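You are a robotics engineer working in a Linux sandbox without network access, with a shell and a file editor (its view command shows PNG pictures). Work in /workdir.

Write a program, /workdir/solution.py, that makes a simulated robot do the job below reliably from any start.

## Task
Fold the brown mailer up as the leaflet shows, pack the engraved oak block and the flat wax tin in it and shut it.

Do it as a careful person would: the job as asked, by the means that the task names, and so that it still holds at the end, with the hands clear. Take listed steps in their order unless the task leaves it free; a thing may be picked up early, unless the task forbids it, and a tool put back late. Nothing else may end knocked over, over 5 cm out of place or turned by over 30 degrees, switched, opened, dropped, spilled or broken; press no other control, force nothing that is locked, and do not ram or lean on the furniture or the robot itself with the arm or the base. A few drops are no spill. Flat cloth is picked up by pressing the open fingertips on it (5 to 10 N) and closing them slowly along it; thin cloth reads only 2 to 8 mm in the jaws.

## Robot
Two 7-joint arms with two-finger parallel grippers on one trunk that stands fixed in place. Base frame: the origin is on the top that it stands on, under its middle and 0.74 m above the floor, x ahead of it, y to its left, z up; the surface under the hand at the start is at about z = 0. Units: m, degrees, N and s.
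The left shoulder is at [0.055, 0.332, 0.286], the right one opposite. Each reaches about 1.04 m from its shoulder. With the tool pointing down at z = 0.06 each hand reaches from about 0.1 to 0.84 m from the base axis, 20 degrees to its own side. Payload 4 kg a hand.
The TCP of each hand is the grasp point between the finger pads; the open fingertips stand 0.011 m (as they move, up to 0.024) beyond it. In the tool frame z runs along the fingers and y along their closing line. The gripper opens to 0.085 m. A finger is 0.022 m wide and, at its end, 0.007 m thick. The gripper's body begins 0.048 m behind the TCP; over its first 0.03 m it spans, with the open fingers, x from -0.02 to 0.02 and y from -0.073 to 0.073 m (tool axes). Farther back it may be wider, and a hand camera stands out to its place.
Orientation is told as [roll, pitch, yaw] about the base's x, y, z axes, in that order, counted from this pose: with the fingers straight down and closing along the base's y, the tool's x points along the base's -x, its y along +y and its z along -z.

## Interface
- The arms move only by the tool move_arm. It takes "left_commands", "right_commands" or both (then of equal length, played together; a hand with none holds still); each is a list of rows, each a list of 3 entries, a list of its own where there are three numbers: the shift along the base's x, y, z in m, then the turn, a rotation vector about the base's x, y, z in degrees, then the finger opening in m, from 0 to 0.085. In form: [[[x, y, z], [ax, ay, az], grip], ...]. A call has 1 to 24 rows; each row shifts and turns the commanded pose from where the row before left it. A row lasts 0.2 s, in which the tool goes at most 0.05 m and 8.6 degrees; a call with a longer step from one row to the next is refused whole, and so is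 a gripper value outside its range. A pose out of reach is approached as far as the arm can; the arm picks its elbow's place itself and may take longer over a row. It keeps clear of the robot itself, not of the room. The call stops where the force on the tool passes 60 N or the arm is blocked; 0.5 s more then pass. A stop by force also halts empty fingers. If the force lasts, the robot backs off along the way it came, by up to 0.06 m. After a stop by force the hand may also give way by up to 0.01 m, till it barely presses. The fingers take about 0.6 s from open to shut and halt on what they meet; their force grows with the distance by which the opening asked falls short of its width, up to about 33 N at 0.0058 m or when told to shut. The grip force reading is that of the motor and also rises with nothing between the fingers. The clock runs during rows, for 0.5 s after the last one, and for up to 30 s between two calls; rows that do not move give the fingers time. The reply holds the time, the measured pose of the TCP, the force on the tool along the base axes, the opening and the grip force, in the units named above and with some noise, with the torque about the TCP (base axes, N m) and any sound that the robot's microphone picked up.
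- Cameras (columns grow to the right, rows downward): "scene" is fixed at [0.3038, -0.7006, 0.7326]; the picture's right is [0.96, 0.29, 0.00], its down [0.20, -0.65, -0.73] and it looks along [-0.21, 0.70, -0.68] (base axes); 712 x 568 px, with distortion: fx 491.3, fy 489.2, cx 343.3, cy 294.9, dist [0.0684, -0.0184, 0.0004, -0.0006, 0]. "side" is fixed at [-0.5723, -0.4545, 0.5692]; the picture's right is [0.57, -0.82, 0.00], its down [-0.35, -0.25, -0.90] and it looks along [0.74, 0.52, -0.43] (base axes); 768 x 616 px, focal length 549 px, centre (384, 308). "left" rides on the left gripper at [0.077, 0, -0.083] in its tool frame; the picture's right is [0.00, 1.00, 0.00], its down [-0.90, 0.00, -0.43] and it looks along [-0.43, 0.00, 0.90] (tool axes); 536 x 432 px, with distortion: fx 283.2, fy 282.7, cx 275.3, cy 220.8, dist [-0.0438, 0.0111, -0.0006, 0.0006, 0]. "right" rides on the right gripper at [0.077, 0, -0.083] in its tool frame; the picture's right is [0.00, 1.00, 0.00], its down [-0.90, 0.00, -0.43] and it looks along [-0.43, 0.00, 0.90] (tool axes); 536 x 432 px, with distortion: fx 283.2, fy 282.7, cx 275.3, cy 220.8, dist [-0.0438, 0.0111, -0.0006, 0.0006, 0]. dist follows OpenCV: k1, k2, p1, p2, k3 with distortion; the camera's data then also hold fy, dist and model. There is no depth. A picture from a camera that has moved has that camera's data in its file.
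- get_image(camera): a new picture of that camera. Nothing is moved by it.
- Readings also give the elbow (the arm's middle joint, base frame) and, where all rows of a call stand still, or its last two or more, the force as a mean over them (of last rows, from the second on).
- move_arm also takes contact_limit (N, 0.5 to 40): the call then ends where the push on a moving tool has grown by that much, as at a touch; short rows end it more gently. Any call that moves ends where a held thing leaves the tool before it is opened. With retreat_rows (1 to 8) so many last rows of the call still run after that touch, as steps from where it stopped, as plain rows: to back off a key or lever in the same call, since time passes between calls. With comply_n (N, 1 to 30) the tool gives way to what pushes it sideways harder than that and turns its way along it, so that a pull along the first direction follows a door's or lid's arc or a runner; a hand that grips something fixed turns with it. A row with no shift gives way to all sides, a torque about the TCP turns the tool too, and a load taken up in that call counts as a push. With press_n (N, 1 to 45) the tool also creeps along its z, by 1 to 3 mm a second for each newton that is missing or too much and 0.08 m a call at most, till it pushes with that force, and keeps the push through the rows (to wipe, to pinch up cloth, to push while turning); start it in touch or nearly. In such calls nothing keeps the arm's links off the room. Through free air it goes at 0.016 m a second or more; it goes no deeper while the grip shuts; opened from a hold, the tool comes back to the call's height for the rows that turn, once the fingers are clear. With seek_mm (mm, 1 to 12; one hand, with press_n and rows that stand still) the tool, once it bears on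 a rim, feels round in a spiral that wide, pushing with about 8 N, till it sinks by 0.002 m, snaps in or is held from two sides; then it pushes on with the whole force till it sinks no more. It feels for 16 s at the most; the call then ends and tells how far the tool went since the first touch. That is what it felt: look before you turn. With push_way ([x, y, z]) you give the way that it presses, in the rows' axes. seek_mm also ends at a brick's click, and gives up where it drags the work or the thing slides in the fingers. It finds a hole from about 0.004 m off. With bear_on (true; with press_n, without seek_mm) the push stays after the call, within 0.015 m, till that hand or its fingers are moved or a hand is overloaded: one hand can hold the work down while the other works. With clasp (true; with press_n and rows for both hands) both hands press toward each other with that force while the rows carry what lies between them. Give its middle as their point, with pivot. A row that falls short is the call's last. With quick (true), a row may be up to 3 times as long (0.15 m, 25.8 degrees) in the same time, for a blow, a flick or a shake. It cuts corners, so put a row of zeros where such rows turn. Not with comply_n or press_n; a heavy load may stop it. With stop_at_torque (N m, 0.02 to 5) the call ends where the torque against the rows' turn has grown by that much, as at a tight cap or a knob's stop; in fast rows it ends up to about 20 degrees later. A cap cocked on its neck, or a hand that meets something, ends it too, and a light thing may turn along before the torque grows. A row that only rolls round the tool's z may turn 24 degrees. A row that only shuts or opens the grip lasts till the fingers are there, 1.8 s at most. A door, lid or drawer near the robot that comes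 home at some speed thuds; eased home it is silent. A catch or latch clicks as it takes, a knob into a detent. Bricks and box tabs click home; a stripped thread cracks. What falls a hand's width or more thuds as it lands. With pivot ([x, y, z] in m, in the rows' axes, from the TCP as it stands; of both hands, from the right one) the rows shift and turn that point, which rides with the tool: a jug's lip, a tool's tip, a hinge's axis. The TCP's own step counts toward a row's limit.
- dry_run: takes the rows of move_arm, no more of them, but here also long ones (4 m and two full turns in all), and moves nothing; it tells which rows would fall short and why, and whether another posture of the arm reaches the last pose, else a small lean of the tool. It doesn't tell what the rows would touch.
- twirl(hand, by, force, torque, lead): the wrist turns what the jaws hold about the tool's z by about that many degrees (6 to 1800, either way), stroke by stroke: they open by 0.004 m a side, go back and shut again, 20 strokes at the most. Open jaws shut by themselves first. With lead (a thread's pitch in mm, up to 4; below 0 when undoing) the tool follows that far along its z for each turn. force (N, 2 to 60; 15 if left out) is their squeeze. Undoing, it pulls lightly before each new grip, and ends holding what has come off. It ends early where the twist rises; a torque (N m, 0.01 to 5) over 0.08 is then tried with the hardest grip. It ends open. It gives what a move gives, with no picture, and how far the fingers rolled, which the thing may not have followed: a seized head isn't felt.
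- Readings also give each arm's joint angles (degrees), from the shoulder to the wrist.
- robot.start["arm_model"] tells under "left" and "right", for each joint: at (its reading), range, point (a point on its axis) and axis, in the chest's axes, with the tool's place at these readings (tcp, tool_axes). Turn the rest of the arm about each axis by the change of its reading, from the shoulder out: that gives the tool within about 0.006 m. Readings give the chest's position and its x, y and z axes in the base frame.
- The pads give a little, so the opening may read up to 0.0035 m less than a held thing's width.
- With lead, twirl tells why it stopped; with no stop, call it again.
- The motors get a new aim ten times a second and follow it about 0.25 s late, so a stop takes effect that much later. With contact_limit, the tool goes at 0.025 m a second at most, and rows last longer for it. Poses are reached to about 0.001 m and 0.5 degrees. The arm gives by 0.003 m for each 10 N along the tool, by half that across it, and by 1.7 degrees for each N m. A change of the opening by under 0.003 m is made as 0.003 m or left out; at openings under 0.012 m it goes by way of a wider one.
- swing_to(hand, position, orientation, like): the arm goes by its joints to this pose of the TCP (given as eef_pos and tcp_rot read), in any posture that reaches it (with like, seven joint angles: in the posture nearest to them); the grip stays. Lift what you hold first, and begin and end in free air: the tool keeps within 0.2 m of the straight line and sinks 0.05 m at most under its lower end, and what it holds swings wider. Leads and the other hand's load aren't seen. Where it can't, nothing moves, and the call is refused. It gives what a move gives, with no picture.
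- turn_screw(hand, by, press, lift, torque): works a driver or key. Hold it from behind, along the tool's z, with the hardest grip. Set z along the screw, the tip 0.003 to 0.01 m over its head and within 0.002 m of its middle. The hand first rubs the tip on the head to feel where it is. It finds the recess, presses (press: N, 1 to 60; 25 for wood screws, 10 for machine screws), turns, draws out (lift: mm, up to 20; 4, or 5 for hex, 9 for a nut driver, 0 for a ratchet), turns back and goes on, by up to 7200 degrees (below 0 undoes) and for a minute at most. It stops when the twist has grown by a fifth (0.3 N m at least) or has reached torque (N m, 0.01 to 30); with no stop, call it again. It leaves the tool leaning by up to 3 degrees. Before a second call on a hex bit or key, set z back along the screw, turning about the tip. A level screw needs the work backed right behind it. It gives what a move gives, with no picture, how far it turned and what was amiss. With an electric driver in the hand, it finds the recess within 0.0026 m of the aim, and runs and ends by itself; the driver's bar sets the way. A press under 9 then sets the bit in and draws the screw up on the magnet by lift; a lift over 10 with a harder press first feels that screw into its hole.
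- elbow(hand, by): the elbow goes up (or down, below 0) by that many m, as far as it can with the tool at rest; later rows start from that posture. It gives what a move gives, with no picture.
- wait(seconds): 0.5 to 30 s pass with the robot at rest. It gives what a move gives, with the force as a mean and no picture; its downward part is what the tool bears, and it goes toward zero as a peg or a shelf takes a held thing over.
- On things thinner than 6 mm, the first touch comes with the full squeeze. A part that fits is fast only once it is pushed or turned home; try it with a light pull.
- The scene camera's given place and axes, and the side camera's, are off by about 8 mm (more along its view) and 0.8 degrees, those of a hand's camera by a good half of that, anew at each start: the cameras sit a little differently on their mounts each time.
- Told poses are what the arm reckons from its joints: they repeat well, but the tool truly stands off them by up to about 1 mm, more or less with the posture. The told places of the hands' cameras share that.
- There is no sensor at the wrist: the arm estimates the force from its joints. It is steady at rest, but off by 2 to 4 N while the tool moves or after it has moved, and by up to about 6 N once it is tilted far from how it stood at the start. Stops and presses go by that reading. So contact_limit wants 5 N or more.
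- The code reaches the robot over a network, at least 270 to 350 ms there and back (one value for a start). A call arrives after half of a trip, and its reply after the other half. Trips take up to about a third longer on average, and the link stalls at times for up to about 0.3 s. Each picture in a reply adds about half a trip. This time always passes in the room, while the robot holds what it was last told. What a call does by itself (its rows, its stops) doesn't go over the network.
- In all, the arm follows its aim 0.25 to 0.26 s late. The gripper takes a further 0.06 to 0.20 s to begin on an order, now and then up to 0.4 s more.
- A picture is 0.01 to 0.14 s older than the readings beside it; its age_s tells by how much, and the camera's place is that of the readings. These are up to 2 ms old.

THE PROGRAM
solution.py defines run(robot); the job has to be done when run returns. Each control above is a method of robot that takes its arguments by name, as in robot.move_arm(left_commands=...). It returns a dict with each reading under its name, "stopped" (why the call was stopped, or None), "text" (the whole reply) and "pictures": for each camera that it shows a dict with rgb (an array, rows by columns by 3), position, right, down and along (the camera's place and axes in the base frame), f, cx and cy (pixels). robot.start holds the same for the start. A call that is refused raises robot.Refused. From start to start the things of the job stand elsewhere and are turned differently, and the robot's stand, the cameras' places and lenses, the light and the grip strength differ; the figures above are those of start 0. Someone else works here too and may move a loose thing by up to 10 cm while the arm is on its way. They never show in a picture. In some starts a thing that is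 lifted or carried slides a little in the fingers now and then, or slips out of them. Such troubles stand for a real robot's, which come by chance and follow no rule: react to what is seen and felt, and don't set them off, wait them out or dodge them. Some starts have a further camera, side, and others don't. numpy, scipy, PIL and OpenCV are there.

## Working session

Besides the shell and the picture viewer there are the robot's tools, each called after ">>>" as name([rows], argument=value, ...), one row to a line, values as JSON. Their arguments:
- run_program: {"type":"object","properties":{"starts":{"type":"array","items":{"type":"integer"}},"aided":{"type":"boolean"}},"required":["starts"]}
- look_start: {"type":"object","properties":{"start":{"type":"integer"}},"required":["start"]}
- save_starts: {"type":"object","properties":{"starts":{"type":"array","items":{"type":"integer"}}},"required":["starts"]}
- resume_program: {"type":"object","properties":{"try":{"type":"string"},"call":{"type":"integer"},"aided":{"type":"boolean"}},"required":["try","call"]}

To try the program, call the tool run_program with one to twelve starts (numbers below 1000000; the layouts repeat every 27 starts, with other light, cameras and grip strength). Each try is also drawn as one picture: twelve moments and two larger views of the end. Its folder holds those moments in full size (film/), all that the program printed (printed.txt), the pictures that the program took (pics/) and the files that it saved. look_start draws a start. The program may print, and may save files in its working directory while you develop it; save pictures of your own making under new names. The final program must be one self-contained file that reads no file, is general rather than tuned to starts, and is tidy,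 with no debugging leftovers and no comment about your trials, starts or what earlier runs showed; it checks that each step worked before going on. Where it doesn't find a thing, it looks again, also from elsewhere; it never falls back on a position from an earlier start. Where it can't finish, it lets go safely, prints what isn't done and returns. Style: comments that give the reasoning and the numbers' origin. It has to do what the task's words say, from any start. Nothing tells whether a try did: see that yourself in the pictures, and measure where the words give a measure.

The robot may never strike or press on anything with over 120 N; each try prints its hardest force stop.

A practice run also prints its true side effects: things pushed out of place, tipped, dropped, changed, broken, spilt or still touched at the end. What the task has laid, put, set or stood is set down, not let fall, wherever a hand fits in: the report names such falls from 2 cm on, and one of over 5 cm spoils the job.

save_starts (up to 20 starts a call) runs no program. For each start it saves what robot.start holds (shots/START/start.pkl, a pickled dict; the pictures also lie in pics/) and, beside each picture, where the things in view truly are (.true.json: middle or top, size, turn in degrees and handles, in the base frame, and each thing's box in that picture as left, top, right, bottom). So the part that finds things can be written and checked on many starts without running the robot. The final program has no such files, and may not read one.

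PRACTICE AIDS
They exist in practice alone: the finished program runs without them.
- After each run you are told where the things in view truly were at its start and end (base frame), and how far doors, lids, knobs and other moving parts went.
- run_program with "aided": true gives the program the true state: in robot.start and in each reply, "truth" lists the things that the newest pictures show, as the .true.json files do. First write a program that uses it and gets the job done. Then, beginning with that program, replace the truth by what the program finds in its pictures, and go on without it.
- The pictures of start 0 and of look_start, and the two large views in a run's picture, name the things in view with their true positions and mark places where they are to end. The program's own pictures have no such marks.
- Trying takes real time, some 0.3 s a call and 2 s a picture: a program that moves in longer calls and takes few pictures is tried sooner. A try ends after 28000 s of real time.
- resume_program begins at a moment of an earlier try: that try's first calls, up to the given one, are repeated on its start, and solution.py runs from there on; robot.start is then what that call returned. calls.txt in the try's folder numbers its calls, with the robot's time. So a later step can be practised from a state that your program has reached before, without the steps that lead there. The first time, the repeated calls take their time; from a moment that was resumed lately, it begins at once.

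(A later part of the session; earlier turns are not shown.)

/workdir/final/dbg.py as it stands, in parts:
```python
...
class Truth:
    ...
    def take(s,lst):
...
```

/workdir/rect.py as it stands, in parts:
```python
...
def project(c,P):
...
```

>>> run_program(starts=[28,32,33,37,38,41,45,49], aided=true)

```text
start 28: the program ran to its end; ended at 56 s after 17 calls; force stops 0; side effects: none; picture: runs/050_start28/film.png
truly, at the start (base frame, m): brown mailer middle [0.137, 0.046, 0.002], turned -87.0 degrees; engraved oak block middle [0.353, 0.367, 0.01], turned -67.0 degrees; brown mailer inside top [0.141, 0.046, 0.003], turned -87.0 degrees; flat wax tin middle [0.255, -0.182, 0.01], turned -105.0 degrees; brown mailer right lid wing middle [0.331, -0.062, 0.002], turned to 0.0 degrees (shut 90.0, open 0.0); brown mailer tuck flap middle [0.415, 0.059, 0.002], turned to -0.0 degrees (shut 90.0, open 0.0); mailer leaflet middle [0.437, -0.311, 0.133], turned -93.0 degrees; brown mailer lid middle [0.325, 0.055, 0.002], turned to -0.0 degrees (shut 90.0, open 0.0); brown mailer right back ear middle [0.236, -0.077, 0.002], turned to 0.0 degrees (shut 90.0, open 0.0); brown mailer left lid wing middle [0.32, 0.172, 0.002], turned to 0.0 degrees (shut 90.0, open 0.0); brown mailer back wall middle [0.232, 0.05, 0.002], turned to -0.0 degrees (shut 90.0, open 0.0); brown mailer left back ear middle [0.224, 0.178, 0.002], turned to 0.0 degrees (shut 90.0, open 0.0); brown mailer right outer wall middle [0.143, -0.091, 0.002], turned to 0.0 degrees (shut 90.0, open 0.0); brown mailer right wall top middle [0.145, -0.128, 0.002], turned to 0.0 degrees (shut 90.0, open 0.0); brown mailer right inner wall middle [0.146, -0.164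, 0.002], turned to 0.0 degrees (shut 90.0, open 0.0); brown mailer left inner wall middle [0.127, 0.256, 0.002], turned to 0.0 degrees (shut 90.0, open 0.0)
truly, at the end (base frame, m): brown mailer middle [0.137, 0.046, 0.002], turned -87.0 degrees; engraved oak block middle [0.353, 0.367, 0.01], turned -67.0 degrees; brown mailer inside top [0.141, 0.046, 0.003], turned -87.0 degrees; flat wax tin middle [0.255, -0.182, 0.01], turned -105.0 degrees; brown mailer left back ear middle [0.224, 0.178, 0.002], turned to 0.0 degrees (shut 90.0, open 0.0); brown mailer right inner wall middle [0.146, -0.164, 0.002], turned to 0.0 degrees (shut 90.0, open 0.0); brown mailer right wall top middle [0.145, -0.128, 0.002], turned to 0.0 degrees (shut 90.0, open 0.0); brown mailer left outer wall middle [0.13, 0.183, 0.002], turned to 0.0 degrees (shut 90.0, open 0.0); brown mailer right back ear middle [0.236, -0.077, 0.002], turned to 0.0 degrees (shut 90.0, open 0.0); brown mailer left lid wing middle [0.32, 0.172, 0.002], turned to 0.0 degrees (shut 90.0, open 0.0); brown mailer left wall top middle [0.128, 0.219, 0.002], turned to 0.0 degrees (shut 90.0, open 0.0); brown mailer right outer wall middle [0.143, -0.091, 0.002], turned to 0.0 degrees (shut 90.0, open 0.0); brown mailer back wall middle [0.232, 0.05, 0.002], turned to -0.0 degrees (shut 90.0, open 0.0); brown mailer left inner wall middle [0.127, 0.256, 0.002], turned to 0.0 degrees (shut 90.0, open 0.0); mailer leaflet middle [0.437, -0.311, 0.133], turned -93.0 degrees; brown mailer right lid wing middle [0.331, -0.062, 0.002], turned to 0.0 degrees (shut 90.0, open 0.0)
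truly, parts that move: brown mailer right lid wing turns from 90 (shut) to 0 (open) degrees: 0 at the start, 0 to 0 on the way, 0 at the end; brown mailer tuck flap turns from 90 (shut) to 0 (open) degrees: -0 at the start, -0 to -0 on the way, -0 at the end; brown mailer lid turns from 90 (shut) to 0 (open) degrees: -0 at the start, -0 to -0 on the way, -0 at the end; brown mailer right back ear turns from 90 (shut) to 0 (open) degrees: 0 at the start, 0 to 0 on the way, 0 at the end; brown mailer left lid wing turns from 90 (shut) to 0 (open) degrees: 0 at the start, 0 to 0 on the way, 0 at the end; brown mailer back wall turns from 90 (shut) to 0 (open) degrees: -0 at the start, -0 to -0 on the way, -0 at the end; brown mailer left back ear turns from 90 (shut) to 0 (open) degrees: 0 at the start, 0 to 0 on the way, 0 at the end; brown mailer right outer wall turns from 90 (shut) to 0 (open) degrees: 0 at the start, 0 to 0 on the way, 0 at the end

start 32: the program ran to its end; ended at 59 s after 17 calls; force stops 0; side effects: none; picture: runs/050_start32/film.png
truly, at the start (base frame, m): brown mailer middle [0.173, -0.08, 0.002], turned 88.0 degrees; engraved oak block middle [0.209, -0.435, 0.01], turned -59.0 degrees; brown mailer inside top [0.169, -0.08, 0.003], turned 88.0 degrees; flat wax tin middle [0.084, 0.156, 0.01], turned 90.0 degrees; brown mailer front wall middle [0.268, -0.083, 0.002], turned to 0.0 degrees (shut 90.0, open 0.0); brown mailer right front ear middle [0.271, 0.044, 0.002], turned to -0.0 degrees (shut 90.0, open 0.0); brown mailer left front ear middle [0.263, -0.211, 0.002], turned to -0.0 degrees (shut 90.0, open 0.0); brown mailer right outer wall middle [0.177, 0.057, 0.002], turned to 0.0 degrees (shut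 90.0, open 0.0); brown mailer left outer wall middle [0.17, -0.217, 0.002], turned to 0.0 degrees (shut 90.0, open 0.0); brown mailer right wall top middle [0.178, 0.093, 0.002], turned to 0.0 degrees (shut 90.0, open 0.0); brown mailer left wall top middle [0.169, -0.254, 0.002], turned to 0.0 degrees (shut 90.0, open 0.0); brown mailer right inner wall middle [0.179, 0.13, 0.002], turned to 0.0 degrees (shut 90.0, open 0.0); brown mailer back wall middle [0.078, -0.078, 0.002], turned to -0.0 degrees (shut 90.0, open 0.0); brown mailer left inner wall middle [0.167, -0.29, 0.002], turned to 0.0 degrees (shut 90.0, open 0.0)
truly, at the end (base frame, m): brown mailer middle [0.173, -0.08, 0.002], turned 88.0 degrees; engraved oak block middle [0.209, -0.435, 0.01], turned -59.0 degrees; brown mailer inside top [0.169, -0.08, 0.003], turned 88.0 degrees; flat wax tin middle [0.084, 0.156, 0.01], turned 90.0 degrees; brown mailer right inner wall middle [0.179, 0.13, 0.002], turned to 0.0 degrees (shut 90.0, open 0.0); brown mailer left front ear middle [0.263, -0.211, 0.002], turned to -0.0 degrees (shut 90.0, open 0.0); brown mailer left outer wall middle [0.17, -0.217, 0.002], turned to 0.0 degrees (shut 90.0, open 0.0); brown mailer right wall top middle [0.178, 0.093, 0.002], turned to 0.0 degrees (shut 90.0, open 0.0); brown mailer front wall middle [0.268, -0.083, 0.002], turned to 0.0 degrees (shut 90.0, open 0.0); brown mailer left wall top middle [0.169, -0.254, 0.002], turned to 0.0 degrees (shut 90.0, open 0.0); brown mailer right outer wall middle [0.177, 0.057, 0.002], turned to 0.0 degrees (shut 90.0, open 0.0); brown mailer left inner wall middle [0.167, -0.29, 0.002], turned to 0.0 degrees (shut 90.0, open 0.0); brown mailer right front ear middle [0.271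, 0.044, 0.002], turned to -0.0 degrees (shut 90.0, open 0.0); brown mailer left back ear middle [0.076, -0.205, 0.002], turned to 0.0 degrees (shut 90.0, open 0.0); brown mailer back wall middle [0.078, -0.078, 0.002], turned to -0.0 degrees (shut 90.0, open 0.0); brown mailer right back ear middle [0.083, 0.05, 0.002], turned to 0.0 degrees (shut 90.0, open 0.0)
truly, parts that move: brown mailer front wall turns from 90 (shut) to 0 (open) degrees: 0 at the start, 0 to 0 on the way, 0 at the end; brown mailer right front ear turns from 90 (shut) to 0 (open) degrees: -0 at the start, -0 to -0 on the way, -0 at the end; brown mailer left front ear turns from 90 (shut) to 0 (open) degrees: -0 at the start, -0 to -0 on the way, -0 at the end; brown mailer right outer wall turns from 90 (shut) to 0 (open) degrees: 0 at the start, 0 to 0 on the way, 0 at the end; brown mailer left outer wall turns from 90 (shut) to 0 (open) degrees: 0 at the start, 0 to 0 on the way, 0 at the end; brown mailer right wall top turns from 90 (shut) to 0 (open) degrees: 0 at the start, 0 to 0 on the way, 0 at the end; brown mailer left wall top turns from 90 (shut) to 0 (open) degrees: 0 at the start, 0 to 0 on the way, 0 at the end; brown mailer right inner wall turns from 90 (shut) to 0 (open) degrees: 0 at the start, 0 to 0 on the way, 0 at the end

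start 33: the program ran to its end; ended at 60 s after 17 calls; force stops 0; side effects: none; picture: runs/050_start33/film.png
truly, at the start (base frame, m): brown mailer middle [0.116, 0.157, 0.002], turned -90.0 degrees; engraved oak block middle [0.271, 0.565, 0.01], turned -87.0 degrees; flat wax tin middle [0.156, -0.213, 0.01], turned -157.0 degrees; brown mailer right lid wing middle [0.305, 0.041, 0.002], turned to 0.0 degrees (shut 90.0, open 0.0); brown mailer tuck flap middle [0.394, 0.158, 0.002], turned to -0.0 degrees (shut 90.0, open 0.0); mailer leaflet middle [0.428, -0.216, 0.133], turned -95.0 degrees; brown mailer lid middle [0.304, 0.158, 0.002], turned to -0.0 degrees (shut 90.0, open 0.0); brown mailer right back ear middle [0.21, 0.03, 0.002], turned to 0.0 degrees (shut 90.0, open 0.0); brown mailer back wall middle [0.211, 0.158, 0.002], turned to -0.0 degrees (shut 90.0, open 0.0); brown mailer right outer wall middle [0.116, 0.02, 0.002], turned to 0.0 degrees (shut 90.0, open 0.0); brown mailer right wall top middle [0.116, -0.017, 0.002], turned to 0.0 degrees (shut 90.0, open 0.0); brown mailer left lid wing middle [0.305, 0.275, 0.002], turned to 0.0 degrees (shut 90.0, open 0.0); brown mailer right inner wall middle [0.116, -0.053, 0.002], turned to 0.0 degrees (shut 90.0, open 0.0); brown mailer left back ear middle [0.209, 0.285, 0.002], turned to 0.0 degrees (shut 90.0, open 0.0)
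truly, at the end (base frame, m): brown mailer middle [0.116, 0.157, 0.002], turned -90.0 degrees; engraved oak block middle [0.271, 0.565, 0.01], turned -87.0 degrees; brown mailer inside top [0.12, 0.157, 0.003], turned -90.0 degrees; flat wax tin middle [0.156, -0.213, 0.01], turned -157.0 degrees; mailer leaflet middle [0.428, -0.216, 0.133], turned -95.0 degrees; brown mailer back wall middle [0.211, 0.158, 0.002], turned to -0.0 degrees (shut 90.0, open 0.0); brown mailer lid middle [0.304, 0.158, 0.002], turned to -0.0 degrees (shut 90.0, open 0.0); brown mailer left back ear middle [0.209, 0.285, 0.002], turned to 0.0 degrees (shut 90.0, open 0.0); brown mailer left lid wing middle [0.305, 0.275, 0.002], turned to 0.0 degrees (shut 90.0, open 0.0); brown mailer right back ear middle [0.21, 0.03, 0.002], turned to 0.0 degrees (shut 90.0, open 0.0); brown mailer right lid wing middle [0.305, 0.041, 0.002], turned to 0.0 degrees (shut 90.0, open 0.0); brown mailer right inner wall middle [0.116, -0.053, 0.002], turned to 0.0 degrees (shut 90.0, open 0.0); brown mailer left outer wall middle [0.115, 0.294, 0.002], turned to 0.0 degrees (shut 90.0, open 0.0); brown mailer tuck flap middle [0.394, 0.158, 0.002], turned to -0.0 degrees (shut 90.0, open 0.0); brown mailer right outer wall middle [0.116, 0.02, 0.002], turned to 0.0 degrees (shut 90.0, open 0.0); brown mailer right wall top middle [0.116, -0.017, 0.002], turned to 0.0 degrees (shut 90.0, open 0.0)
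truly, parts that move: brown mailer right lid wing turns from 90 (shut) to 0 (open) degrees: 0 at the start, 0 to 0 on the way, 0 at the end; brown mailer tuck flap turns from 90 (shut) to 0 (open) degrees: -0 at the start, -0 to -0 on the way, -0 at the end; brown mailer lid turns from 90 (shut) to 0 (open) degrees: -0 at the start, -0 to -0 on the way, -0 at the end; brown mailer right back ear turns from 90 (shut) to 0 (open) degrees: 0 at the start, 0 to 0 on the way, 0 at the end; brown mailer back wall turns from 90 (shut) to 0 (open) degrees: -0 at the start, -0 to -0 on the way, -0 at the end; brown mailer right outer wall turns from 90 (shut) to 0 (open) degrees: 0 at the start, 0 to 0 on the way, 0 at the end; brown mailer right wall top turns from 90 (shut) to 0 (open) degrees: 0 at the start, 0 to 0 on the way, 0 at the end; brown mailer left lid wing turns from 90 (shut) to 0 (open) degrees: 0 at the start, 0 to 0 on the way, 0 at the end

start 37: the program ran to its end; ended at 58 s after 17 calls; force stops 0; side effects: none; picture: runs/050_start37/film.png
truly, at the start (base frame, m): brown mailer middle [0.205, -0.094, 0.002], turned 63.0 degrees; engraved oak block middle [0.194, -0.449, 0.01], turned -10.0 degrees; brown mailer inside top [0.201, -0.092, 0.003], turned 63.0 degrees; flat wax tin middle [0.151, 0.205, 0.01], turned -43.0 degrees; brown mailer right front ear middle [0.346, -0.023, 0.002], turned to -0.0 degrees (shut 90.0, open 0.0); brown mailer right outer wall middle [0.267, 0.028, 0.002], turned to 0.0 degrees (shut 90.0, open 0.0); brown mailer right wall top middle [0.283, 0.061, 0.002], turned to 0.0 degrees (shut 90.0, open 0.0); brown mailer right inner wall middle [0.3, 0.093, 0.002], turned to 0.0 degrees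 (shut 90.0, open 0.0); brown mailer front wall middle [0.289, -0.137, 0.002], turned to 0.0 degrees (shut 90.0, open 0.0); brown mailer right back ear middle [0.179, 0.062, 0.002], turned to 0.0 degrees (shut 90.0, open 0.0); brown mailer back wall middle [0.12, -0.051, 0.002], turned to -0.0 degrees (shut 90.0, open 0.0); brown mailer left front ear middle [0.23, -0.25, 0.002], turned to -0.0 degrees (shut 90.0, open 0.0); brown mailer right lid wing middle [0.089, 0.096, 0.002], turned to 0.0 degrees (shut 90.0, open 0.0); brown mailer left outer wall middle [0.143, -0.216, 0.002], turned to 0.0 degrees (shut 90.0, open 0.0); brown mailer lid middle [0.037, -0.009, 0.002], turned to -0.0 degrees (shut 90.0, open 0.0); brown mailer left wall top middle [0.126, -0.249, 0.002], turned to 0.0 degrees (shut 90.0, open 0.0)
truly, at the end (base frame, m): brown mailer middle [0.205, -0.094, 0.002], turned 63.0 degrees; engraved oak block middle [0.194, -0.449, 0.01], turned -10.0 degrees; brown mailer inside top [0.201, -0.092, 0.003], turned 63.0 degrees; flat wax tin middle [0.151, 0.205, 0.01], turned -43.0 degrees; brown mailer front wall middle [0.289, -0.137, 0.002], turned to 0.0 degrees (shut 90.0, open 0.0); brown mailer left front ear middle [0.23, -0.25, 0.002], turned to -0.0 degrees (shut 90.0, open 0.0); brown mailer left outer wall middle [0.143, -0.216, 0.002], turned to 0.0 degrees (shut 90.0, open 0.0); brown mailer right inner wall middle [0.3, 0.093, 0.002], turned to 0.0 degrees (shut 90.0, open 0.0); brown mailer right back ear middle [0.179, 0.062, 0.002], turned to 0.0 degrees (shut 90.0, open 0.0); brown mailer left wall top middle [0.126, -0.249, 0.002], turned to 0.0 degrees (shut 90.0, open 0.0); brown mailer right wall top middle [0.283, 0.061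, 0.002], turned to 0.0 degrees (shut 90.0, open 0.0); brown mailer right outer wall middle [0.267, 0.028, 0.002], turned to 0.0 degrees (shut 90.0, open 0.0); brown mailer right lid wing middle [0.089, 0.096, 0.002], turned to 0.0 degrees (shut 90.0, open 0.0); brown mailer back wall middle [0.12, -0.051, 0.002], turned to -0.0 degrees (shut 90.0, open 0.0); brown mailer left back ear middle [0.063, -0.165, 0.002], turned to 0.0 degrees (shut 90.0, open 0.0); brown mailer left inner wall middle [0.109, -0.281, 0.002], turned to 0.0 degrees (shut 90.0, open 0.0)
truly, parts that move: brown mailer right front ear turns from 90 (shut) to 0 (open) degrees: -0 at the start, -0 to -0 on the way, -0 at the end; brown mailer right outer wall turns from 90 (shut) to 0 (open) degrees: 0 at the start, 0 to 0 on the way, 0 at the end; brown mailer right wall top turns from 90 (shut) to 0 (open) degrees: 0 at the start, 0 to 0 on the way, 0 at the end; brown mailer right inner wall turns from 90 (shut) to 0 (open) degrees: 0 at the start, 0 to 0 on the way, 0 at the end; brown mailer front wall turns from 90 (shut) to 0 (open) degrees: 0 at the start, 0 to 0 on the way, 0 at the end; brown mailer right back ear turns from 90 (shut) to 0 (open) degrees: 0 at the start, 0 to 0 on the way, 0 at the end; brown mailer back wall turns from 90 (shut) to 0 (open) degrees: -0 at the start, -0 to -0 on the way, -0 at the end; brown mailer left front ear turns from 90 (shut) to 0 (open) degrees: -0 at the start, -0 to -0 on the way, -0 at the end

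start 38: the program ran to its end; ended at 57 s after 17 calls; force stops 0; side effects: none; picture: runs/050_start38/film.png
truly, at the start (base frame, m): brown mailer middle [0.144, -0.119, 0.002], turned -105.0 degrees; engraved oak block middle [0.335, 0.081, 0.01], turned 127.0 degrees; brown mailer inside top [0.148, -0.12, 0.003], turned -105.0 degrees; flat wax tin middle [0.059, -0.544, 0.01], turned 21.0 degrees; brown mailer left lid wing middle [0.358, -0.055, 0.002], turned to 0.0 degrees (shut 90.0, open 0.0); brown mailer left back ear middle [0.268, -0.02, 0.002], turned to 0.0 degrees (shut 90.0, open 0.0); brown mailer lid middle [0.326, -0.168, 0.002], turned to -0.0 degrees (shut 90.0, open 0.0); brown mailer tuck flap middle [0.413, -0.191, 0.002], turned to -0.0 degrees (shut 90.0, open 0.0); brown mailer back wall middle [0.236, -0.144, 0.002], turned to -0.0 degrees (shut 90.0, open 0.0); brown mailer left outer wall middle [0.18, 0.014, 0.002], turned to 0.0 degrees (shut 90.0, open 0.0); brown mailer left wall top middle [0.19, 0.049, 0.002], turned to 0.0 degrees (shut 90.0, open 0.0); brown mailer left inner wall middle [0.199, 0.084, 0.002], turned to 0.0 degrees (shut 90.0, open 0.0); brown mailer right lid wing middle [0.297, -0.281, 0.002], turned to 0.0 degrees (shut 90.0, open 0.0); mailer leaflet middle [0.391, -0.576, 0.133], turned -96.0 degrees; brown mailer right back ear middle [0.202, -0.266, 0.002], turned to 0.0 degrees (shut 90.0, open 0.0); brown mailer left front ear middle [0.087, 0.029, 0.002], turned to -0.0 degrees (shut 90.0, open 0.0)
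truly, at the end (base frame, m): brown mailer middle [0.144, -0.119, 0.002], turned -105.0 degrees; engraved oak block middle [0.335, 0.081, 0.01], turned 127.0 degrees; brown mailer inside top [0.148, -0.12, 0.003], turned -105.0 degrees; flat wax tin middle [0.059, -0.544, 0.01], turned 21.0 degrees; brown mailer back wall middle [0.236, -0.144, 0.002], turned to -0.0 degrees (shut 90.0, open 0.0); brown mailer left inner wall middle [0.199, 0.084, 0.002], turned to 0.0 degrees (shut 90.0, open 0.0); brown mailer right back ear middle [0.202, -0.266, 0.002], turned to 0.0 degrees (shut 90.0, open 0.0); brown mailer lid middle [0.326, -0.168, 0.002], turned to -0.0 degrees (shut 90.0, open 0.0); brown mailer left wall top middle [0.19, 0.049, 0.002], turned to 0.0 degrees (shut 90.0, open 0.0); brown mailer right lid wing middle [0.297, -0.281, 0.002], turned to 0.0 degrees (shut 90.0, open 0.0); brown mailer right outer wall middle [0.109, -0.251, 0.002], turned to 0.0 degrees (shut 90.0, open 0.0); brown mailer left back ear middle [0.268, -0.02, 0.002], turned to 0.0 degrees (shut 90.0, open 0.0); brown mailer left outer wall middle [0.18, 0.014, 0.002], turned to 0.0 degrees (shut 90.0, open 0.0); brown mailer right wall top middle [0.099, -0.287, 0.002], turned to 0.0 degrees (shut 90.0, open 0.0); brown mailer left lid wing middle [0.358, -0.055, 0.002], turned to 0.0 degrees (shut 90.0, open 0.0); brown mailer front wall middle [0.053, -0.094, 0.002], turned to 0.0 degrees (shut 90.0, open 0.0)
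truly, parts that move: brown mailer left lid wing turns from 90 (shut) to 0 (open) degrees: 0 at the start, 0 to 0 on the way, 0 at the end; brown mailer left back ear turns from 90 (shut) to 0 (open) degrees: 0 at the start, 0 to 0 on the way, 0 at the end; brown mailer lid turns from 90 (shut) to 0 (open) degrees: -0 at the start, -0 to -0 on the way, -0 at the end; brown mailer tuck flap turns from 90 (shut) to 0 (open) degrees: -0 at the start, -0 to -0 on the way, -0 at the end; brown mailer back wall turns from 90 (shut) to 0 (open) degrees: -0 at the start, -0 to -0 on the way, -0 at the end; brown mailer left outer wall turns from 90 (shut) to 0 (open) degrees: 0 at the start, 0 to 0 on the way, 0 at the end; brown mailer left wall top turns from 90 (shut) to 0 (open) degrees: 0 at the start, 0 to 0 on the way, 0 at the end; brown mailer left inner wall turns from 90 (shut) to 0 (open) degrees: 0 at the start, 0 to 0 on the way, 0 at the end

start 41: the program ran to its end; ended at 60 s after 17 calls; force stops 0; side effects: none; picture: runs/050_start41/film.png
truly, at the start (base frame, m): brown mailer middle [0.142, 0.146, 0.002], turned 73.0 degrees; engraved oak block middle [0.201, -0.122, 0.01], turned 110.0 degrees; brown mailer inside top [0.138, 0.147, 0.003], turned 73.0 degrees; flat wax tin middle [0.051, 0.61, 0.01], turned -121.0 degrees; brown mailer front wall middle [0.233, 0.118, 0.002], turned to 0.0 degrees (shut 90.0, open 0.0); brown mailer left front ear middle [0.194, -0.003, 0.002], turned to -0.0 degrees (shut 90.0, open 0.0); brown mailer right inner wall middle [0.204, 0.347, 0.002], turned to 0.0 degrees (shut 90.0, open 0.0); brown mailer right wall top middle [0.194, 0.312, 0.002], turned to 0.0 degrees (shut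 90.0, open 0.0); brown mailer right front ear middle [0.269, 0.24, 0.002], turned to -0.0 degrees (shut 90.0, open 0.0); brown mailer left outer wall middle [0.102, 0.015, 0.002], turned to 0.0 degrees (shut 90.0, open 0.0); brown mailer right outer wall middle [0.183, 0.277, 0.002], turned to 0.0 degrees (shut 90.0, open 0.0); brown mailer left wall top middle [0.091, -0.02, 0.002], turned to 0.0 degrees (shut 90.0, open 0.0); brown mailer left inner wall middle [0.08, -0.055, 0.002], turned to 0.0 degrees (shut 90.0, open 0.0)
truly, at the end (base frame, m): brown mailer middle [0.142, 0.146, 0.002], turned 73.0 degrees; engraved oak block middle [0.201, -0.122, 0.01], turned 110.0 degrees; brown mailer inside top [0.138, 0.147, 0.003], turned 73.0 degrees; flat wax tin middle [0.051, 0.61, 0.01], turned -121.0 degrees; brown mailer front wall middle [0.233, 0.118, 0.002], turned to 0.0 degrees (shut 90.0, open 0.0); brown mailer right front ear middle [0.269, 0.24, 0.002], turned to -0.0 degrees (shut 90.0, open 0.0); brown mailer right outer wall middle [0.183, 0.277, 0.002], turned to 0.0 degrees (shut 90.0, open 0.0); brown mailer right wall top middle [0.194, 0.312, 0.002], turned to 0.0 degrees (shut 90.0, open 0.0); brown mailer back wall middle [0.051, 0.174, 0.002], turned to -0.0 degrees (shut 90.0, open 0.0); brown mailer left front ear middle [0.194, -0.003, 0.002], turned to -0.0 degrees (shut 90.0, open 0.0); brown mailer right inner wall middle [0.204, 0.347, 0.002], turned to 0.0 degrees (shut 90.0, open 0.0); brown mailer right back ear middle [0.09, 0.296, 0.002], turned to 0.0 degrees (shut 90.0, open 0.0); brown mailer left inner wall middle [0.08, -0.055, 0.002], turned to 0.0 degrees (shut 90.0, open 0.0); brown mailer left outer wall middle [0.102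, 0.015, 0.002], turned to 0.0 degrees (shut 90.0, open 0.0); brown mailer left wall top middle [0.091, -0.02, 0.002], turned to 0.0 degrees (shut 90.0, open 0.0); brown mailer left back ear middle [0.015, 0.052, 0.002], turned to 0.0 degrees (shut 90.0, open 0.0)
truly, parts that move: brown mailer front wall turns from 90 (shut) to 0 (open) degrees: 0 at the start, 0 to 0 on the way, 0 at the end; brown mailer left front ear turns from 90 (shut) to 0 (open) degrees: -0 at the start, -0 to -0 on the way, -0 at the end; brown mailer right inner wall turns from 90 (shut) to 0 (open) degrees: 0 at the start, 0 to 0 on the way, 0 at the end; brown mailer right wall top turns from 90 (shut) to 0 (open) degrees: 0 at the start, 0 to 0 on the way, 0 at the end; brown mailer right front ear turns from 90 (shut) to 0 (open) degrees: -0 at the start, -0 to -0 on the way, -0 at the end; brown mailer left outer wall turns from 90 (shut) to 0 (open) degrees: 0 at the start, 0 to 0 on the way, 0 at the end; brown mailer right outer wall turns from 90 (shut) to 0 (open) degrees: 0 at the start, 0 to 0 on the way, 0 at the end; brown mailer left wall top turns from 90 (shut) to 0 (open) degrees: 0 at the start, 0 to 0 on the way, 0 at the end

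start 45: the program ran to its end; ended at 60 s after 17 calls; force stops 0; side effects: none; picture: runs/050_start45/film.png
truly, at the start (base frame, m): brown mailer middle [0.213, 0.086, 0.002], turned -98.0 degrees; engraved oak block middle [0.358, 0.3, 0.01], turned 38.0 degrees; brown mailer inside top [0.217, 0.086, 0.003], turned -98.0 degrees; flat wax tin middle [0.078, -0.214, 0.01], turned -113.0 degrees; brown mailer right lid wing middle [0.384, -0.055, 0.002], turned to 0.0 degrees (shut 90.0, open 0.0); brown mailer lid middle [0.4, 0.061, 0.002], turned to -0.0 degrees (shut 90.0, open 0.0); brown mailer right back ear middle [0.289, -0.053, 0.002], turned to 0.0 degrees (shut 90.0, open 0.0); brown mailer back wall middle [0.307, 0.074, 0.002], turned to -0.0 degrees (shut 90.0, open 0.0); brown mailer tuck flap middle [0.489, 0.049, 0.002], turned to -0.0 degrees (shut 90.0, open 0.0); brown mailer right outer wall middle [0.194, -0.049, 0.002], turned to 0.0 degrees (shut 90.0, open 0.0); brown mailer left lid wing middle [0.416, 0.177, 0.002], turned to 0.0 degrees (shut 90.0, open 0.0); brown mailer right wall top middle [0.189, -0.086, 0.002], turned to 0.0 degrees (shut 90.0, open 0.0); brown mailer left back ear middle [0.323, 0.2, 0.002], turned to 0.0 degrees (shut 90.0, open 0.0); brown mailer right inner wall middle [0.185, -0.122, 0.002], turned to 0.0 degrees (shut 90.0, open 0.0); mailer leaflet middle [0.43, -0.322, 0.133], turned -99.0 degrees; brown mailer left inner wall middle [0.241, 0.295, 0.002], turned to 0.0 degrees (shut 90.0, open 0.0)
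truly, at the end (base frame, m): brown mailer middle [0.213, 0.086, 0.002], turned -98.0 degrees; engraved oak block middle [0.358, 0.3, 0.01], turned 38.0 degrees; brown mailer inside top [0.217, 0.086, 0.003], turned -98.0 degrees; flat wax tin middle [0.078, -0.214, 0.01], turned -113.0 degrees; brown mailer left outer wall middle [0.231, 0.222, 0.002], turned to 0.0 degrees (shut 90.0, open 0.0); brown mailer right inner wall middle [0.185, -0.122, 0.002], turned to 0.0 degrees (shut 90.0, open 0.0); brown mailer right wall top middle [0.189, -0.086, 0.002], turned to 0.0 degrees (shut 90.0, open 0.0); brown mailer left wall top middle [0.236, 0.259, 0.002], turned to 0.0 degrees (shut 90.0, open 0.0); brown mailer left front ear middle [0.137, 0.225, 0.002], turned to -0.0 degrees (shut 90.0, open 0.0); brown mailer left back ear middle [0.323, 0.2, 0.002], turned to 0.0 degrees (shut 90.0, open 0.0); brown mailer right outer wall middle [0.194, -0.049, 0.002], turned to 0.0 degrees (shut 90.0, open 0.0); brown mailer front wall middle [0.119, 0.099, 0.002], turned to 0.0 degrees (shut 90.0, open 0.0); brown mailer left inner wall middle [0.241, 0.295, 0.002], turned to 0.0 degrees (shut 90.0, open 0.0); brown mailer back wall middle [0.307, 0.074, 0.002], turned to -0.0 degrees (shut 90.0, open 0.0); mailer leaflet middle [0.43, -0.322, 0.133], turned -99.0 degrees; brown mailer right back ear middle [0.289, -0.053, 0.002], turned to 0.0 degrees (shut 90.0, open 0.0)
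truly, parts that move: brown mailer right lid wing turns from 90 (shut) to 0 (open) degrees: 0 at the start, 0 to 0 on the way, 0 at the end; brown mailer lid turns from 90 (shut) to 0 (open) degrees: -0 at the start, -0 to -0 on the way, -0 at the end; brown mailer right back ear turns from 90 (shut) to 0 (open) degrees: 0 at the start, 0 to 0 on the way, 0 at the end; brown mailer back wall turns from 90 (shut) to 0 (open) degrees: -0 at the start, -0 to -0 on the way, -0 at the end; brown mailer tuck flap turns from 90 (shut) to 0 (open) degrees: -0 at the start, -0 to -0 on the way, -0 at the end; brown mailer right outer wall turns from 90 (shut) to 0 (open) degrees: 0 at the start, 0 to 0 on the way, 0 at the end; brown mailer left lid wing turns from 90 (shut) to 0 (open) degrees: 0 at the start, 0 to 0 on the way, 0 at the end; brown mailer right wall top turns from 90 (shut) to 0 (open) degrees: 0 at the start, 0 to 0 on the way, 0 at the end

start 49: the program ran to its end; ended at 59 s after 17 calls; force stops 0; side effects: none; picture: runs/050_start49/film.png
truly, at the start (base frame, m): brown mailer middle [0.141, 0.12, 0.002], turned 96.0 degrees; engraved oak block middle [0.015, -0.143, 0.01], turned 27.0 degrees; brown mailer inside top [0.137, 0.12, 0.003], turned 96.0 degrees; flat wax tin middle [0.287, 0.48, 0.01], turned 11.0 degrees; brown mailer left front ear middle [0.248, 0.003, 0.002], turned to -0.0 degrees (shut 90.0, open 0.0); brown mailer front wall middle [0.235, 0.13, 0.002], turned to 0.0 degrees (shut 90.0, open 0.0); brown mailer left outer wall middle [0.156, -0.016, 0.002], turned to 0.0 degrees (shut 90.0, open 0.0); brown mailer left wall top middle [0.159, -0.053, 0.002], turned to 0.0 degrees (shut 90.0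, open 0.0); brown mailer left inner wall middle [0.163, -0.089, 0.002], turned to 0.0 degrees (shut 90.0, open 0.0); brown mailer right front ear middle [0.221, 0.257, 0.002], turned to -0.0 degrees (shut 90.0, open 0.0); brown mailer left back ear middle [0.061, -0.016, 0.002], turned to 0.0 degrees (shut 90.0, open 0.0); brown mailer right outer wall middle [0.127, 0.256, 0.002], turned to 0.0 degrees (shut 90.0, open 0.0); brown mailer back wall middle [0.047, 0.11, 0.002], turned to -0.0 degrees (shut 90.0, open 0.0); brown mailer right wall top middle [0.123, 0.293, 0.002], turned to 0.0 degrees (shut 90.0, open 0.0); brown mailer right inner wall middle [0.119, 0.329, 0.002], turned to 0.0 degrees (shut 90.0, open 0.0)
truly, at the end (base frame, m): brown mailer middle [0.141, 0.12, 0.002], turned 96.0 degrees; engraved oak block middle [0.015, -0.143, 0.01], turned 27.0 degrees; brown mailer inside top [0.137, 0.12, 0.003], turned 96.0 degrees; flat wax tin middle [0.287, 0.48, 0.01], turned 11.0 degrees; brown mailer front wall middle [0.235, 0.13, 0.002], turned to 0.0 degrees (shut 90.0, open 0.0); brown mailer right front ear middle [0.221, 0.257, 0.002], turned to -0.0 degrees (shut 90.0, open 0.0); brown mailer left inner wall middle [0.163, -0.089, 0.002], turned to 0.0 degrees (shut 90.0, open 0.0); brown mailer right outer wall middle [0.127, 0.256, 0.002], turned to 0.0 degrees (shut 90.0, open 0.0); brown mailer left wall top middle [0.159, -0.053, 0.002], turned to 0.0 degrees (shut 90.0, open 0.0); brown mailer right wall top middle [0.123, 0.293, 0.002], turned to 0.0 degrees (shut 90.0, open 0.0); brown mailer left outer wall middle [0.156, -0.016, 0.002], turned to 0.0 degrees (shut 90.0, open 0.0); brown mailer left front ear middle [0.248, 0.003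, 0.002], turned to -0.0 degrees (shut 90.0, open 0.0); brown mailer back wall middle [0.047, 0.11, 0.002], turned to -0.0 degrees (shut 90.0, open 0.0); brown mailer right inner wall middle [0.119, 0.329, 0.002], turned to 0.0 degrees (shut 90.0, open 0.0); brown mailer right back ear middle [0.035, 0.237, 0.002], turned to 0.0 degrees (shut 90.0, open 0.0); brown mailer left back ear middle [0.061, -0.016, 0.002], turned to 0.0 degrees (shut 90.0, open 0.0)
truly, parts that move: brown mailer left front ear turns from 90 (shut) to 0 (open) degrees: -0 at the start, -0 to -0 on the way, -0 at the end; brown mailer front wall turns from 90 (shut) to 0 (open) degrees: 0 at the start, 0 to 0 on the way, 0 at the end; brown mailer left outer wall turns from 90 (shut) to 0 (open) degrees: 0 at the start, 0 to 0 on the way, 0 at the end; brown mailer left wall top turns from 90 (shut) to 0 (open) degrees: 0 at the start, 0 to 0 on the way, 0 at the end; brown mailer left inner wall turns from 90 (shut) to 0 (open) degrees: 0 at the start, 0 to 0 on the way, 0 at the end; brown mailer right front ear turns from 90 (shut) to 0 (open) degrees: -0 at the start, -0 to -0 on the way, -0 at the end; brown mailer left back ear turns from 90 (shut) to 0 (open) degrees: 0 at the start, 0 to 0 on the way, 0 at the end; brown mailer right outer wall turns from 90 (shut) to 0 (open) degrees: 0 at the start, 0 to 0 on the way, 0 at the end
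```

```bash
cd /workdir; cat > vt.py <<'E'
import glob,json,cv2,numpy as np
def load(f):
    c=json.load(open(f[:-4]+'.json')); c['rgb']=cv2.imread(f)[:,:,::-1].copy(); return c
def pics(run):
    return [(f.split('_')[-1][:-4],load(f)) for f in sorted(glob.glob(f'runs/{run}/pics/*.png')) if '/000_' not in f and f.split('_')[-1][:-4] in('left','right')]
def truth(s):
    th={}
    for f in glob.glob(f'shots/{s%27}/pics/*.true.json'):
        d=json.load(open(f)); d=d if isinstance(d,list) else d.get('things',d)
        th.update({x['name']:x for x in d})
    return list(th.values())
def grid(ims,n,out,w=400):
    ims=[cv2.resize(i if i.ndim==3 else np.dstack([i]*3),(w,round(w*i.shape[0]/i.shape[1])),interpolation=cv2.INTER_AREA) for i in ims]
    while len(ims)%n: ims.append(ims[0]*0)
    cv2.imwrite(out,np.vstack([np.hstack(ims[i:i+n]) for i in range(0,len(ims),n)])[:,:,::-1])
RUNS=['050_start%d'%s for s in(28,32,33,37,38,41,45,49)]
E
cat > t9.py <<'E'
from vt import *
ims=[]
for r in RUNS:
    P=pics(r)
    for h,c in (P[2],P[5]):
        L=np.log(cv2.GaussianBlur(c['rgb'].astype(np.float32),(0,0),1)+6)
        w=L[...,0]-L[...,2]; g=L[...,1]-(L[...,0]+L[...,2])/2
        ims+= [c['rgb'],np.clip(np.dstack([128+w*200,128+g*500,128-w*200]),0,255).astype(np.uint8)]
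grid(ims[:32],6,'v/a.png',300)
print(json.load(open('runs/050_start28/pics/000_left.json')))
E
python3 t9.py
```

```text
{'position': [0.3704, 0.3134, 0.3831], 'right': [-0.0036, 1.0, 0.0007], 'down': [0.9024, 0.0029, 0.4307], 'along': [0.4307, 0.0023, -0.9024], 'f': 283.2, 'cx': 275.3, 'cy': 220.8, 'fy': 282.7, 'dist': [-0.0438, 0.0111, -0.0006, 0.0006, 0], 'model': 'radial', 'age_s': 0.022}
```

View /workdir/v/a.png

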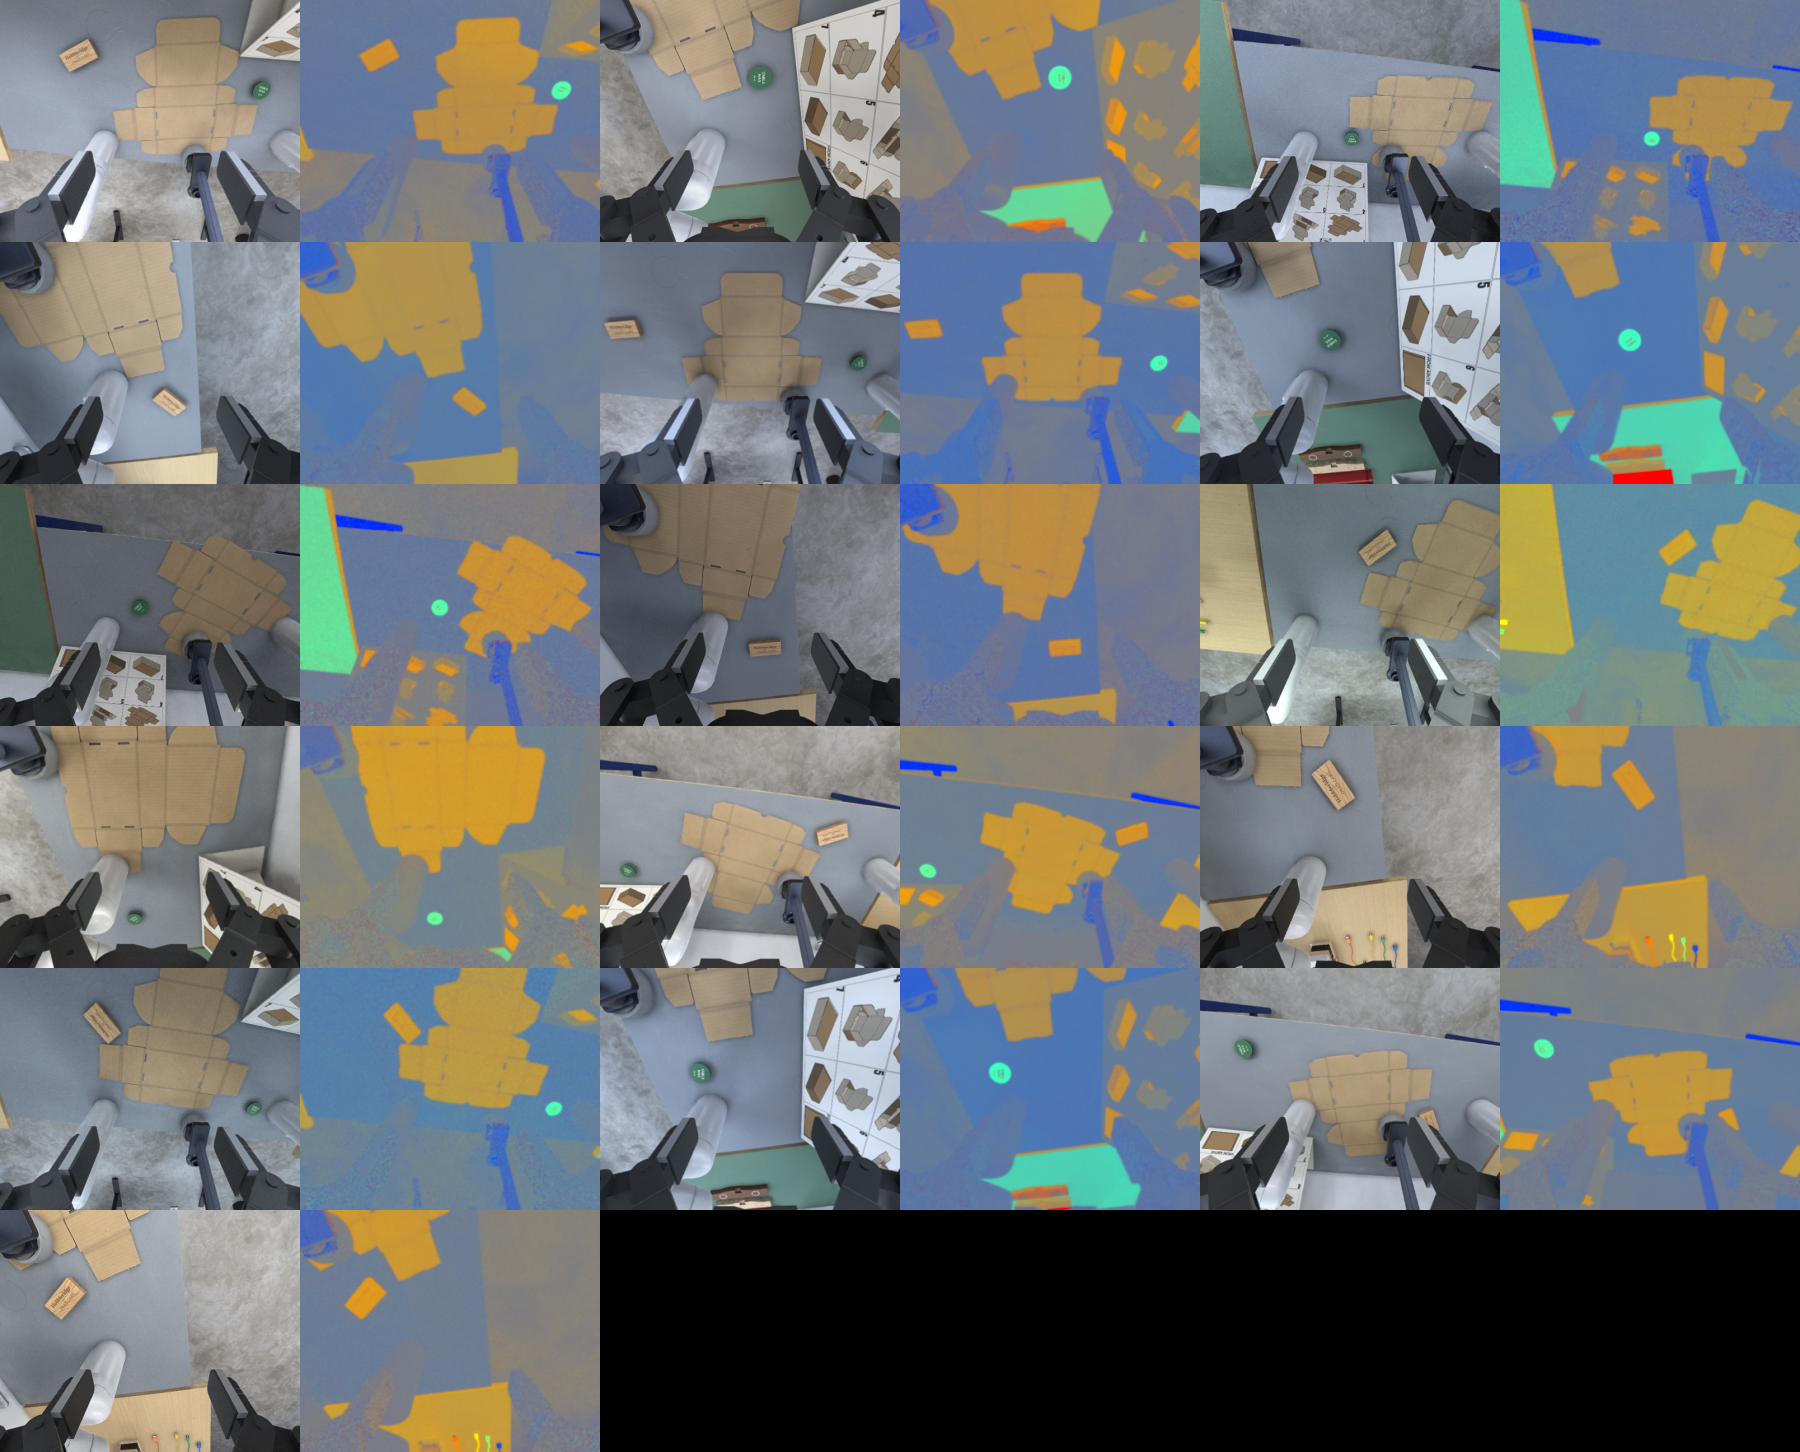

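```bash
cd /workdir; cat > t9.py <<'E'
from vt import *
exec(open('final/a_geo.py').read()); from rect import project
exec(open('final/dbg.py').read())
for r in RUNS:
    s=int(r.split('start')[1]); T=Truth(None); M=T.take(truth(s)); out={'left':'','right':''}
    G=np.stack(np.meshgrid(np.arange(100,270,5.),np.arange(-390,390,5.)),-1).reshape(-1,2); G=np.c_[G,0*G[:,0]]/1000
    for h,c in pics(r):
        L=np.log(cv2.GaussianBlur(c['rgb'].astype(np.float32),(0,0),1)+6)
        w=L[...,0]-L[...,2]; g=L[...,1]-(L[...,0]+L[...,2])/2
        p=project(c,G).astype(int); p=p[(p[:,0]>0)&(p[:,0]<535)&(p[:,1]>0)&(p[:,1]<260)]
        W,Gn,Li=w[p[:,1],p[:,0]],g[p[:,1],p[:,0]],L[p[:,1],p[:,0],1]; k=W>.2
        f=lambda x:np.median(x) if len(x)>30 else np.nan
        out[h]+=f' [{f(W[~k]):.2f} {f(Gn[~k]):.2f} {np.exp(f(Li[~k])):.0f} | {f(W[k]):.2f} {f(Gn[k]):.2f}]'
    for h in out: print(s,h[0],out[h])
print(truth(0)[0]); print([x for x in truth(0) if 'leaf' in x['name']])
E
python3 t9.py; python3 - <<'E'
import pickle
s=pickle.load(open('/workdir/shots/0/start.pkl','rb')); print(list(s)); print(s['arm_model']['left']['point'])
E
```

```text
28 l  [-0.15 -0.02 157 | 0.30 0.03] [-0.15 -0.02 157 | 0.30 0.03] [-0.15 -0.02 167 | 0.30 0.03] [-0.15 -0.02 167 | 0.30 0.03]
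28 r  [-0.13 -0.01 140 | 0.31 0.03] [-0.14 -0.02 150 | 0.31 0.03] [-0.13 -0.01 143 | 0.31 0.03] [-0.14 -0.01 152 | 0.31 0.03]
32 l  [-0.21 -0.02 135 | 0.27 0.03] [-0.20 -0.02 151 | 0.26 0.03] [-0.19 -0.02 148 | 0.28 0.03] [-0.21 -0.02 150 | 0.26 0.03]
32 r  [-0.20 -0.01 154 | 0.25 0.04] [-0.22 -0.01 152 | 0.25 0.04] [-0.20 -0.01 157 | 0.25 0.04] [-0.17 -0.01 154 | 0.26 0.03]
33 l  [-0.20 -0.02 119 | 0.28 0.03] [-0.20 -0.02 115 | 0.29 0.03] [-0.20 -0.02 120 | 0.28 0.03] [-0.19 -0.02 119 | 0.28 0.03]
33 r  [-0.25 -0.02 116 | 0.25 0.03] [-0.24 -0.02 121 | 0.24 0.03] [-0.25 -0.02 124 | 0.24 0.03] [-0.24 -0.02 118 | 0.24 0.03]
37 l  [-0.13 -0.01 101 | 0.36 0.03] [-0.13 -0.01 102 | 0.37 0.03] [-0.13 -0.01 108 | 0.37 0.03] [-0.13 -0.01 108 | 0.36 0.03]
37 r  [-0.19 -0.02 109 | 0.30 0.02] [-0.19 -0.02 105 | 0.30 0.02] [-0.18 -0.02 104 | 0.31 0.02] [-0.18 -0.02 113 | 0.31 0.02]
38 l  [-0.17 0.03 139 | 0.31 0.08] [-0.17 0.03 129 | 0.32 0.08] [-0.17 0.03 143 | 0.31 0.08] [-0.17 0.03 147 | 0.31 0.08]
38 r  [-0.07 0.01 127 | 0.41 0.06] [-0.08 0.01 119 | 0.41 0.06] [-0.07 0.00 122 | 0.41 0.06] [-0.07 0.01 116 | 0.41 0.06]
41 l  [-0.08 -0.00 141 | 0.36 0.05] [-0.11 -0.01 159 | 0.36 0.05] [-0.06 -0.00 153 | 0.36 0.05] [-0.10 -0.00 161 | 0.36 0.05]
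41 r  [-0.12 -0.01 149 | 0.36 0.04] [-0.12 -0.01 140 | 0.36 0.05] [-0.12 -0.01 140 | 0.36 0.04] [-0.12 -0.01 153 | 0.35 0.04]
45 l  [-0.19 0.00 124 | 0.29 0.05] [-0.20 0.00 128 | 0.29 0.05] [-0.18 0.00 121 | 0.29 0.05] [-0.18 0.00 111 | 0.30 0.05]
45 r  [-0.25 -0.02 128 | 0.24 0.03] [-0.25 -0.02 125 | 0.24 0.03] [-0.25 -0.02 140 | 0.24 0.03] [-0.26 -0.02 118 | 0.25 0.03]
49 l  [-0.13 -0.00 153 | 0.34 0.05] [-0.13 -0.01 150 | 0.34 0.05] [-0.12 -0.01 163 | 0.34 0.05] [-0.13 -0.01 146 | 0.34 0.05]
49 r  [-0.09 -0.00 181 | 0.38 0.05] [-0.09 -0.00 138 | 0.38 0.05] [-0.09 -0.00 164 | 0.38 0.05] [-0.09 -0.00 178 | 0.38 0.05]
{'name': 'brown mailer', 'centre': [0.201, 0.155, 0.002], 'size': [0.206, 0.123, 0.003], 'yaw': -99.0, 'tilt': 0, 'foot_top_z': [0.0, 0.003], 'box': [-5, 146, 21, 224]}
[{'name': 'mailer leaflet', 'centre': [0.431, -0.262, 0.133], 'size': [0.42, 0.193, 0.265], 'yaw': -95.0, 'tilt': 0, 'foot_top_z': [0.0, 0.265]}]
['stopped', 'text', 't', 'left_eef_pos', 'left_tcp_rot', 'left_force', 'left_moment', 'left_grip_width', 'left_grip_force', 'left_joint angles', 'left_elbow', 'right_eef_pos', 'right_tcp_rot', 'right_force', 'right_moment', 'right_grip_width', 'right_grip_force', 'right_joint angles', 'right_elbow', 'chest position', 'chest axes', 'pictures', 'arm_model']
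[[0.06, 0.33, -0.1283], [0.0552, 0.3323, 0.0], [0.0586, 0.3541, 0.2094], [0.0739, 0.3712, 0.4186], [0.1386, 0.5638, 0.372], [0.1686, 0.6627, 0.3483], [0.1687, 0.6626, 0.1809]]
```

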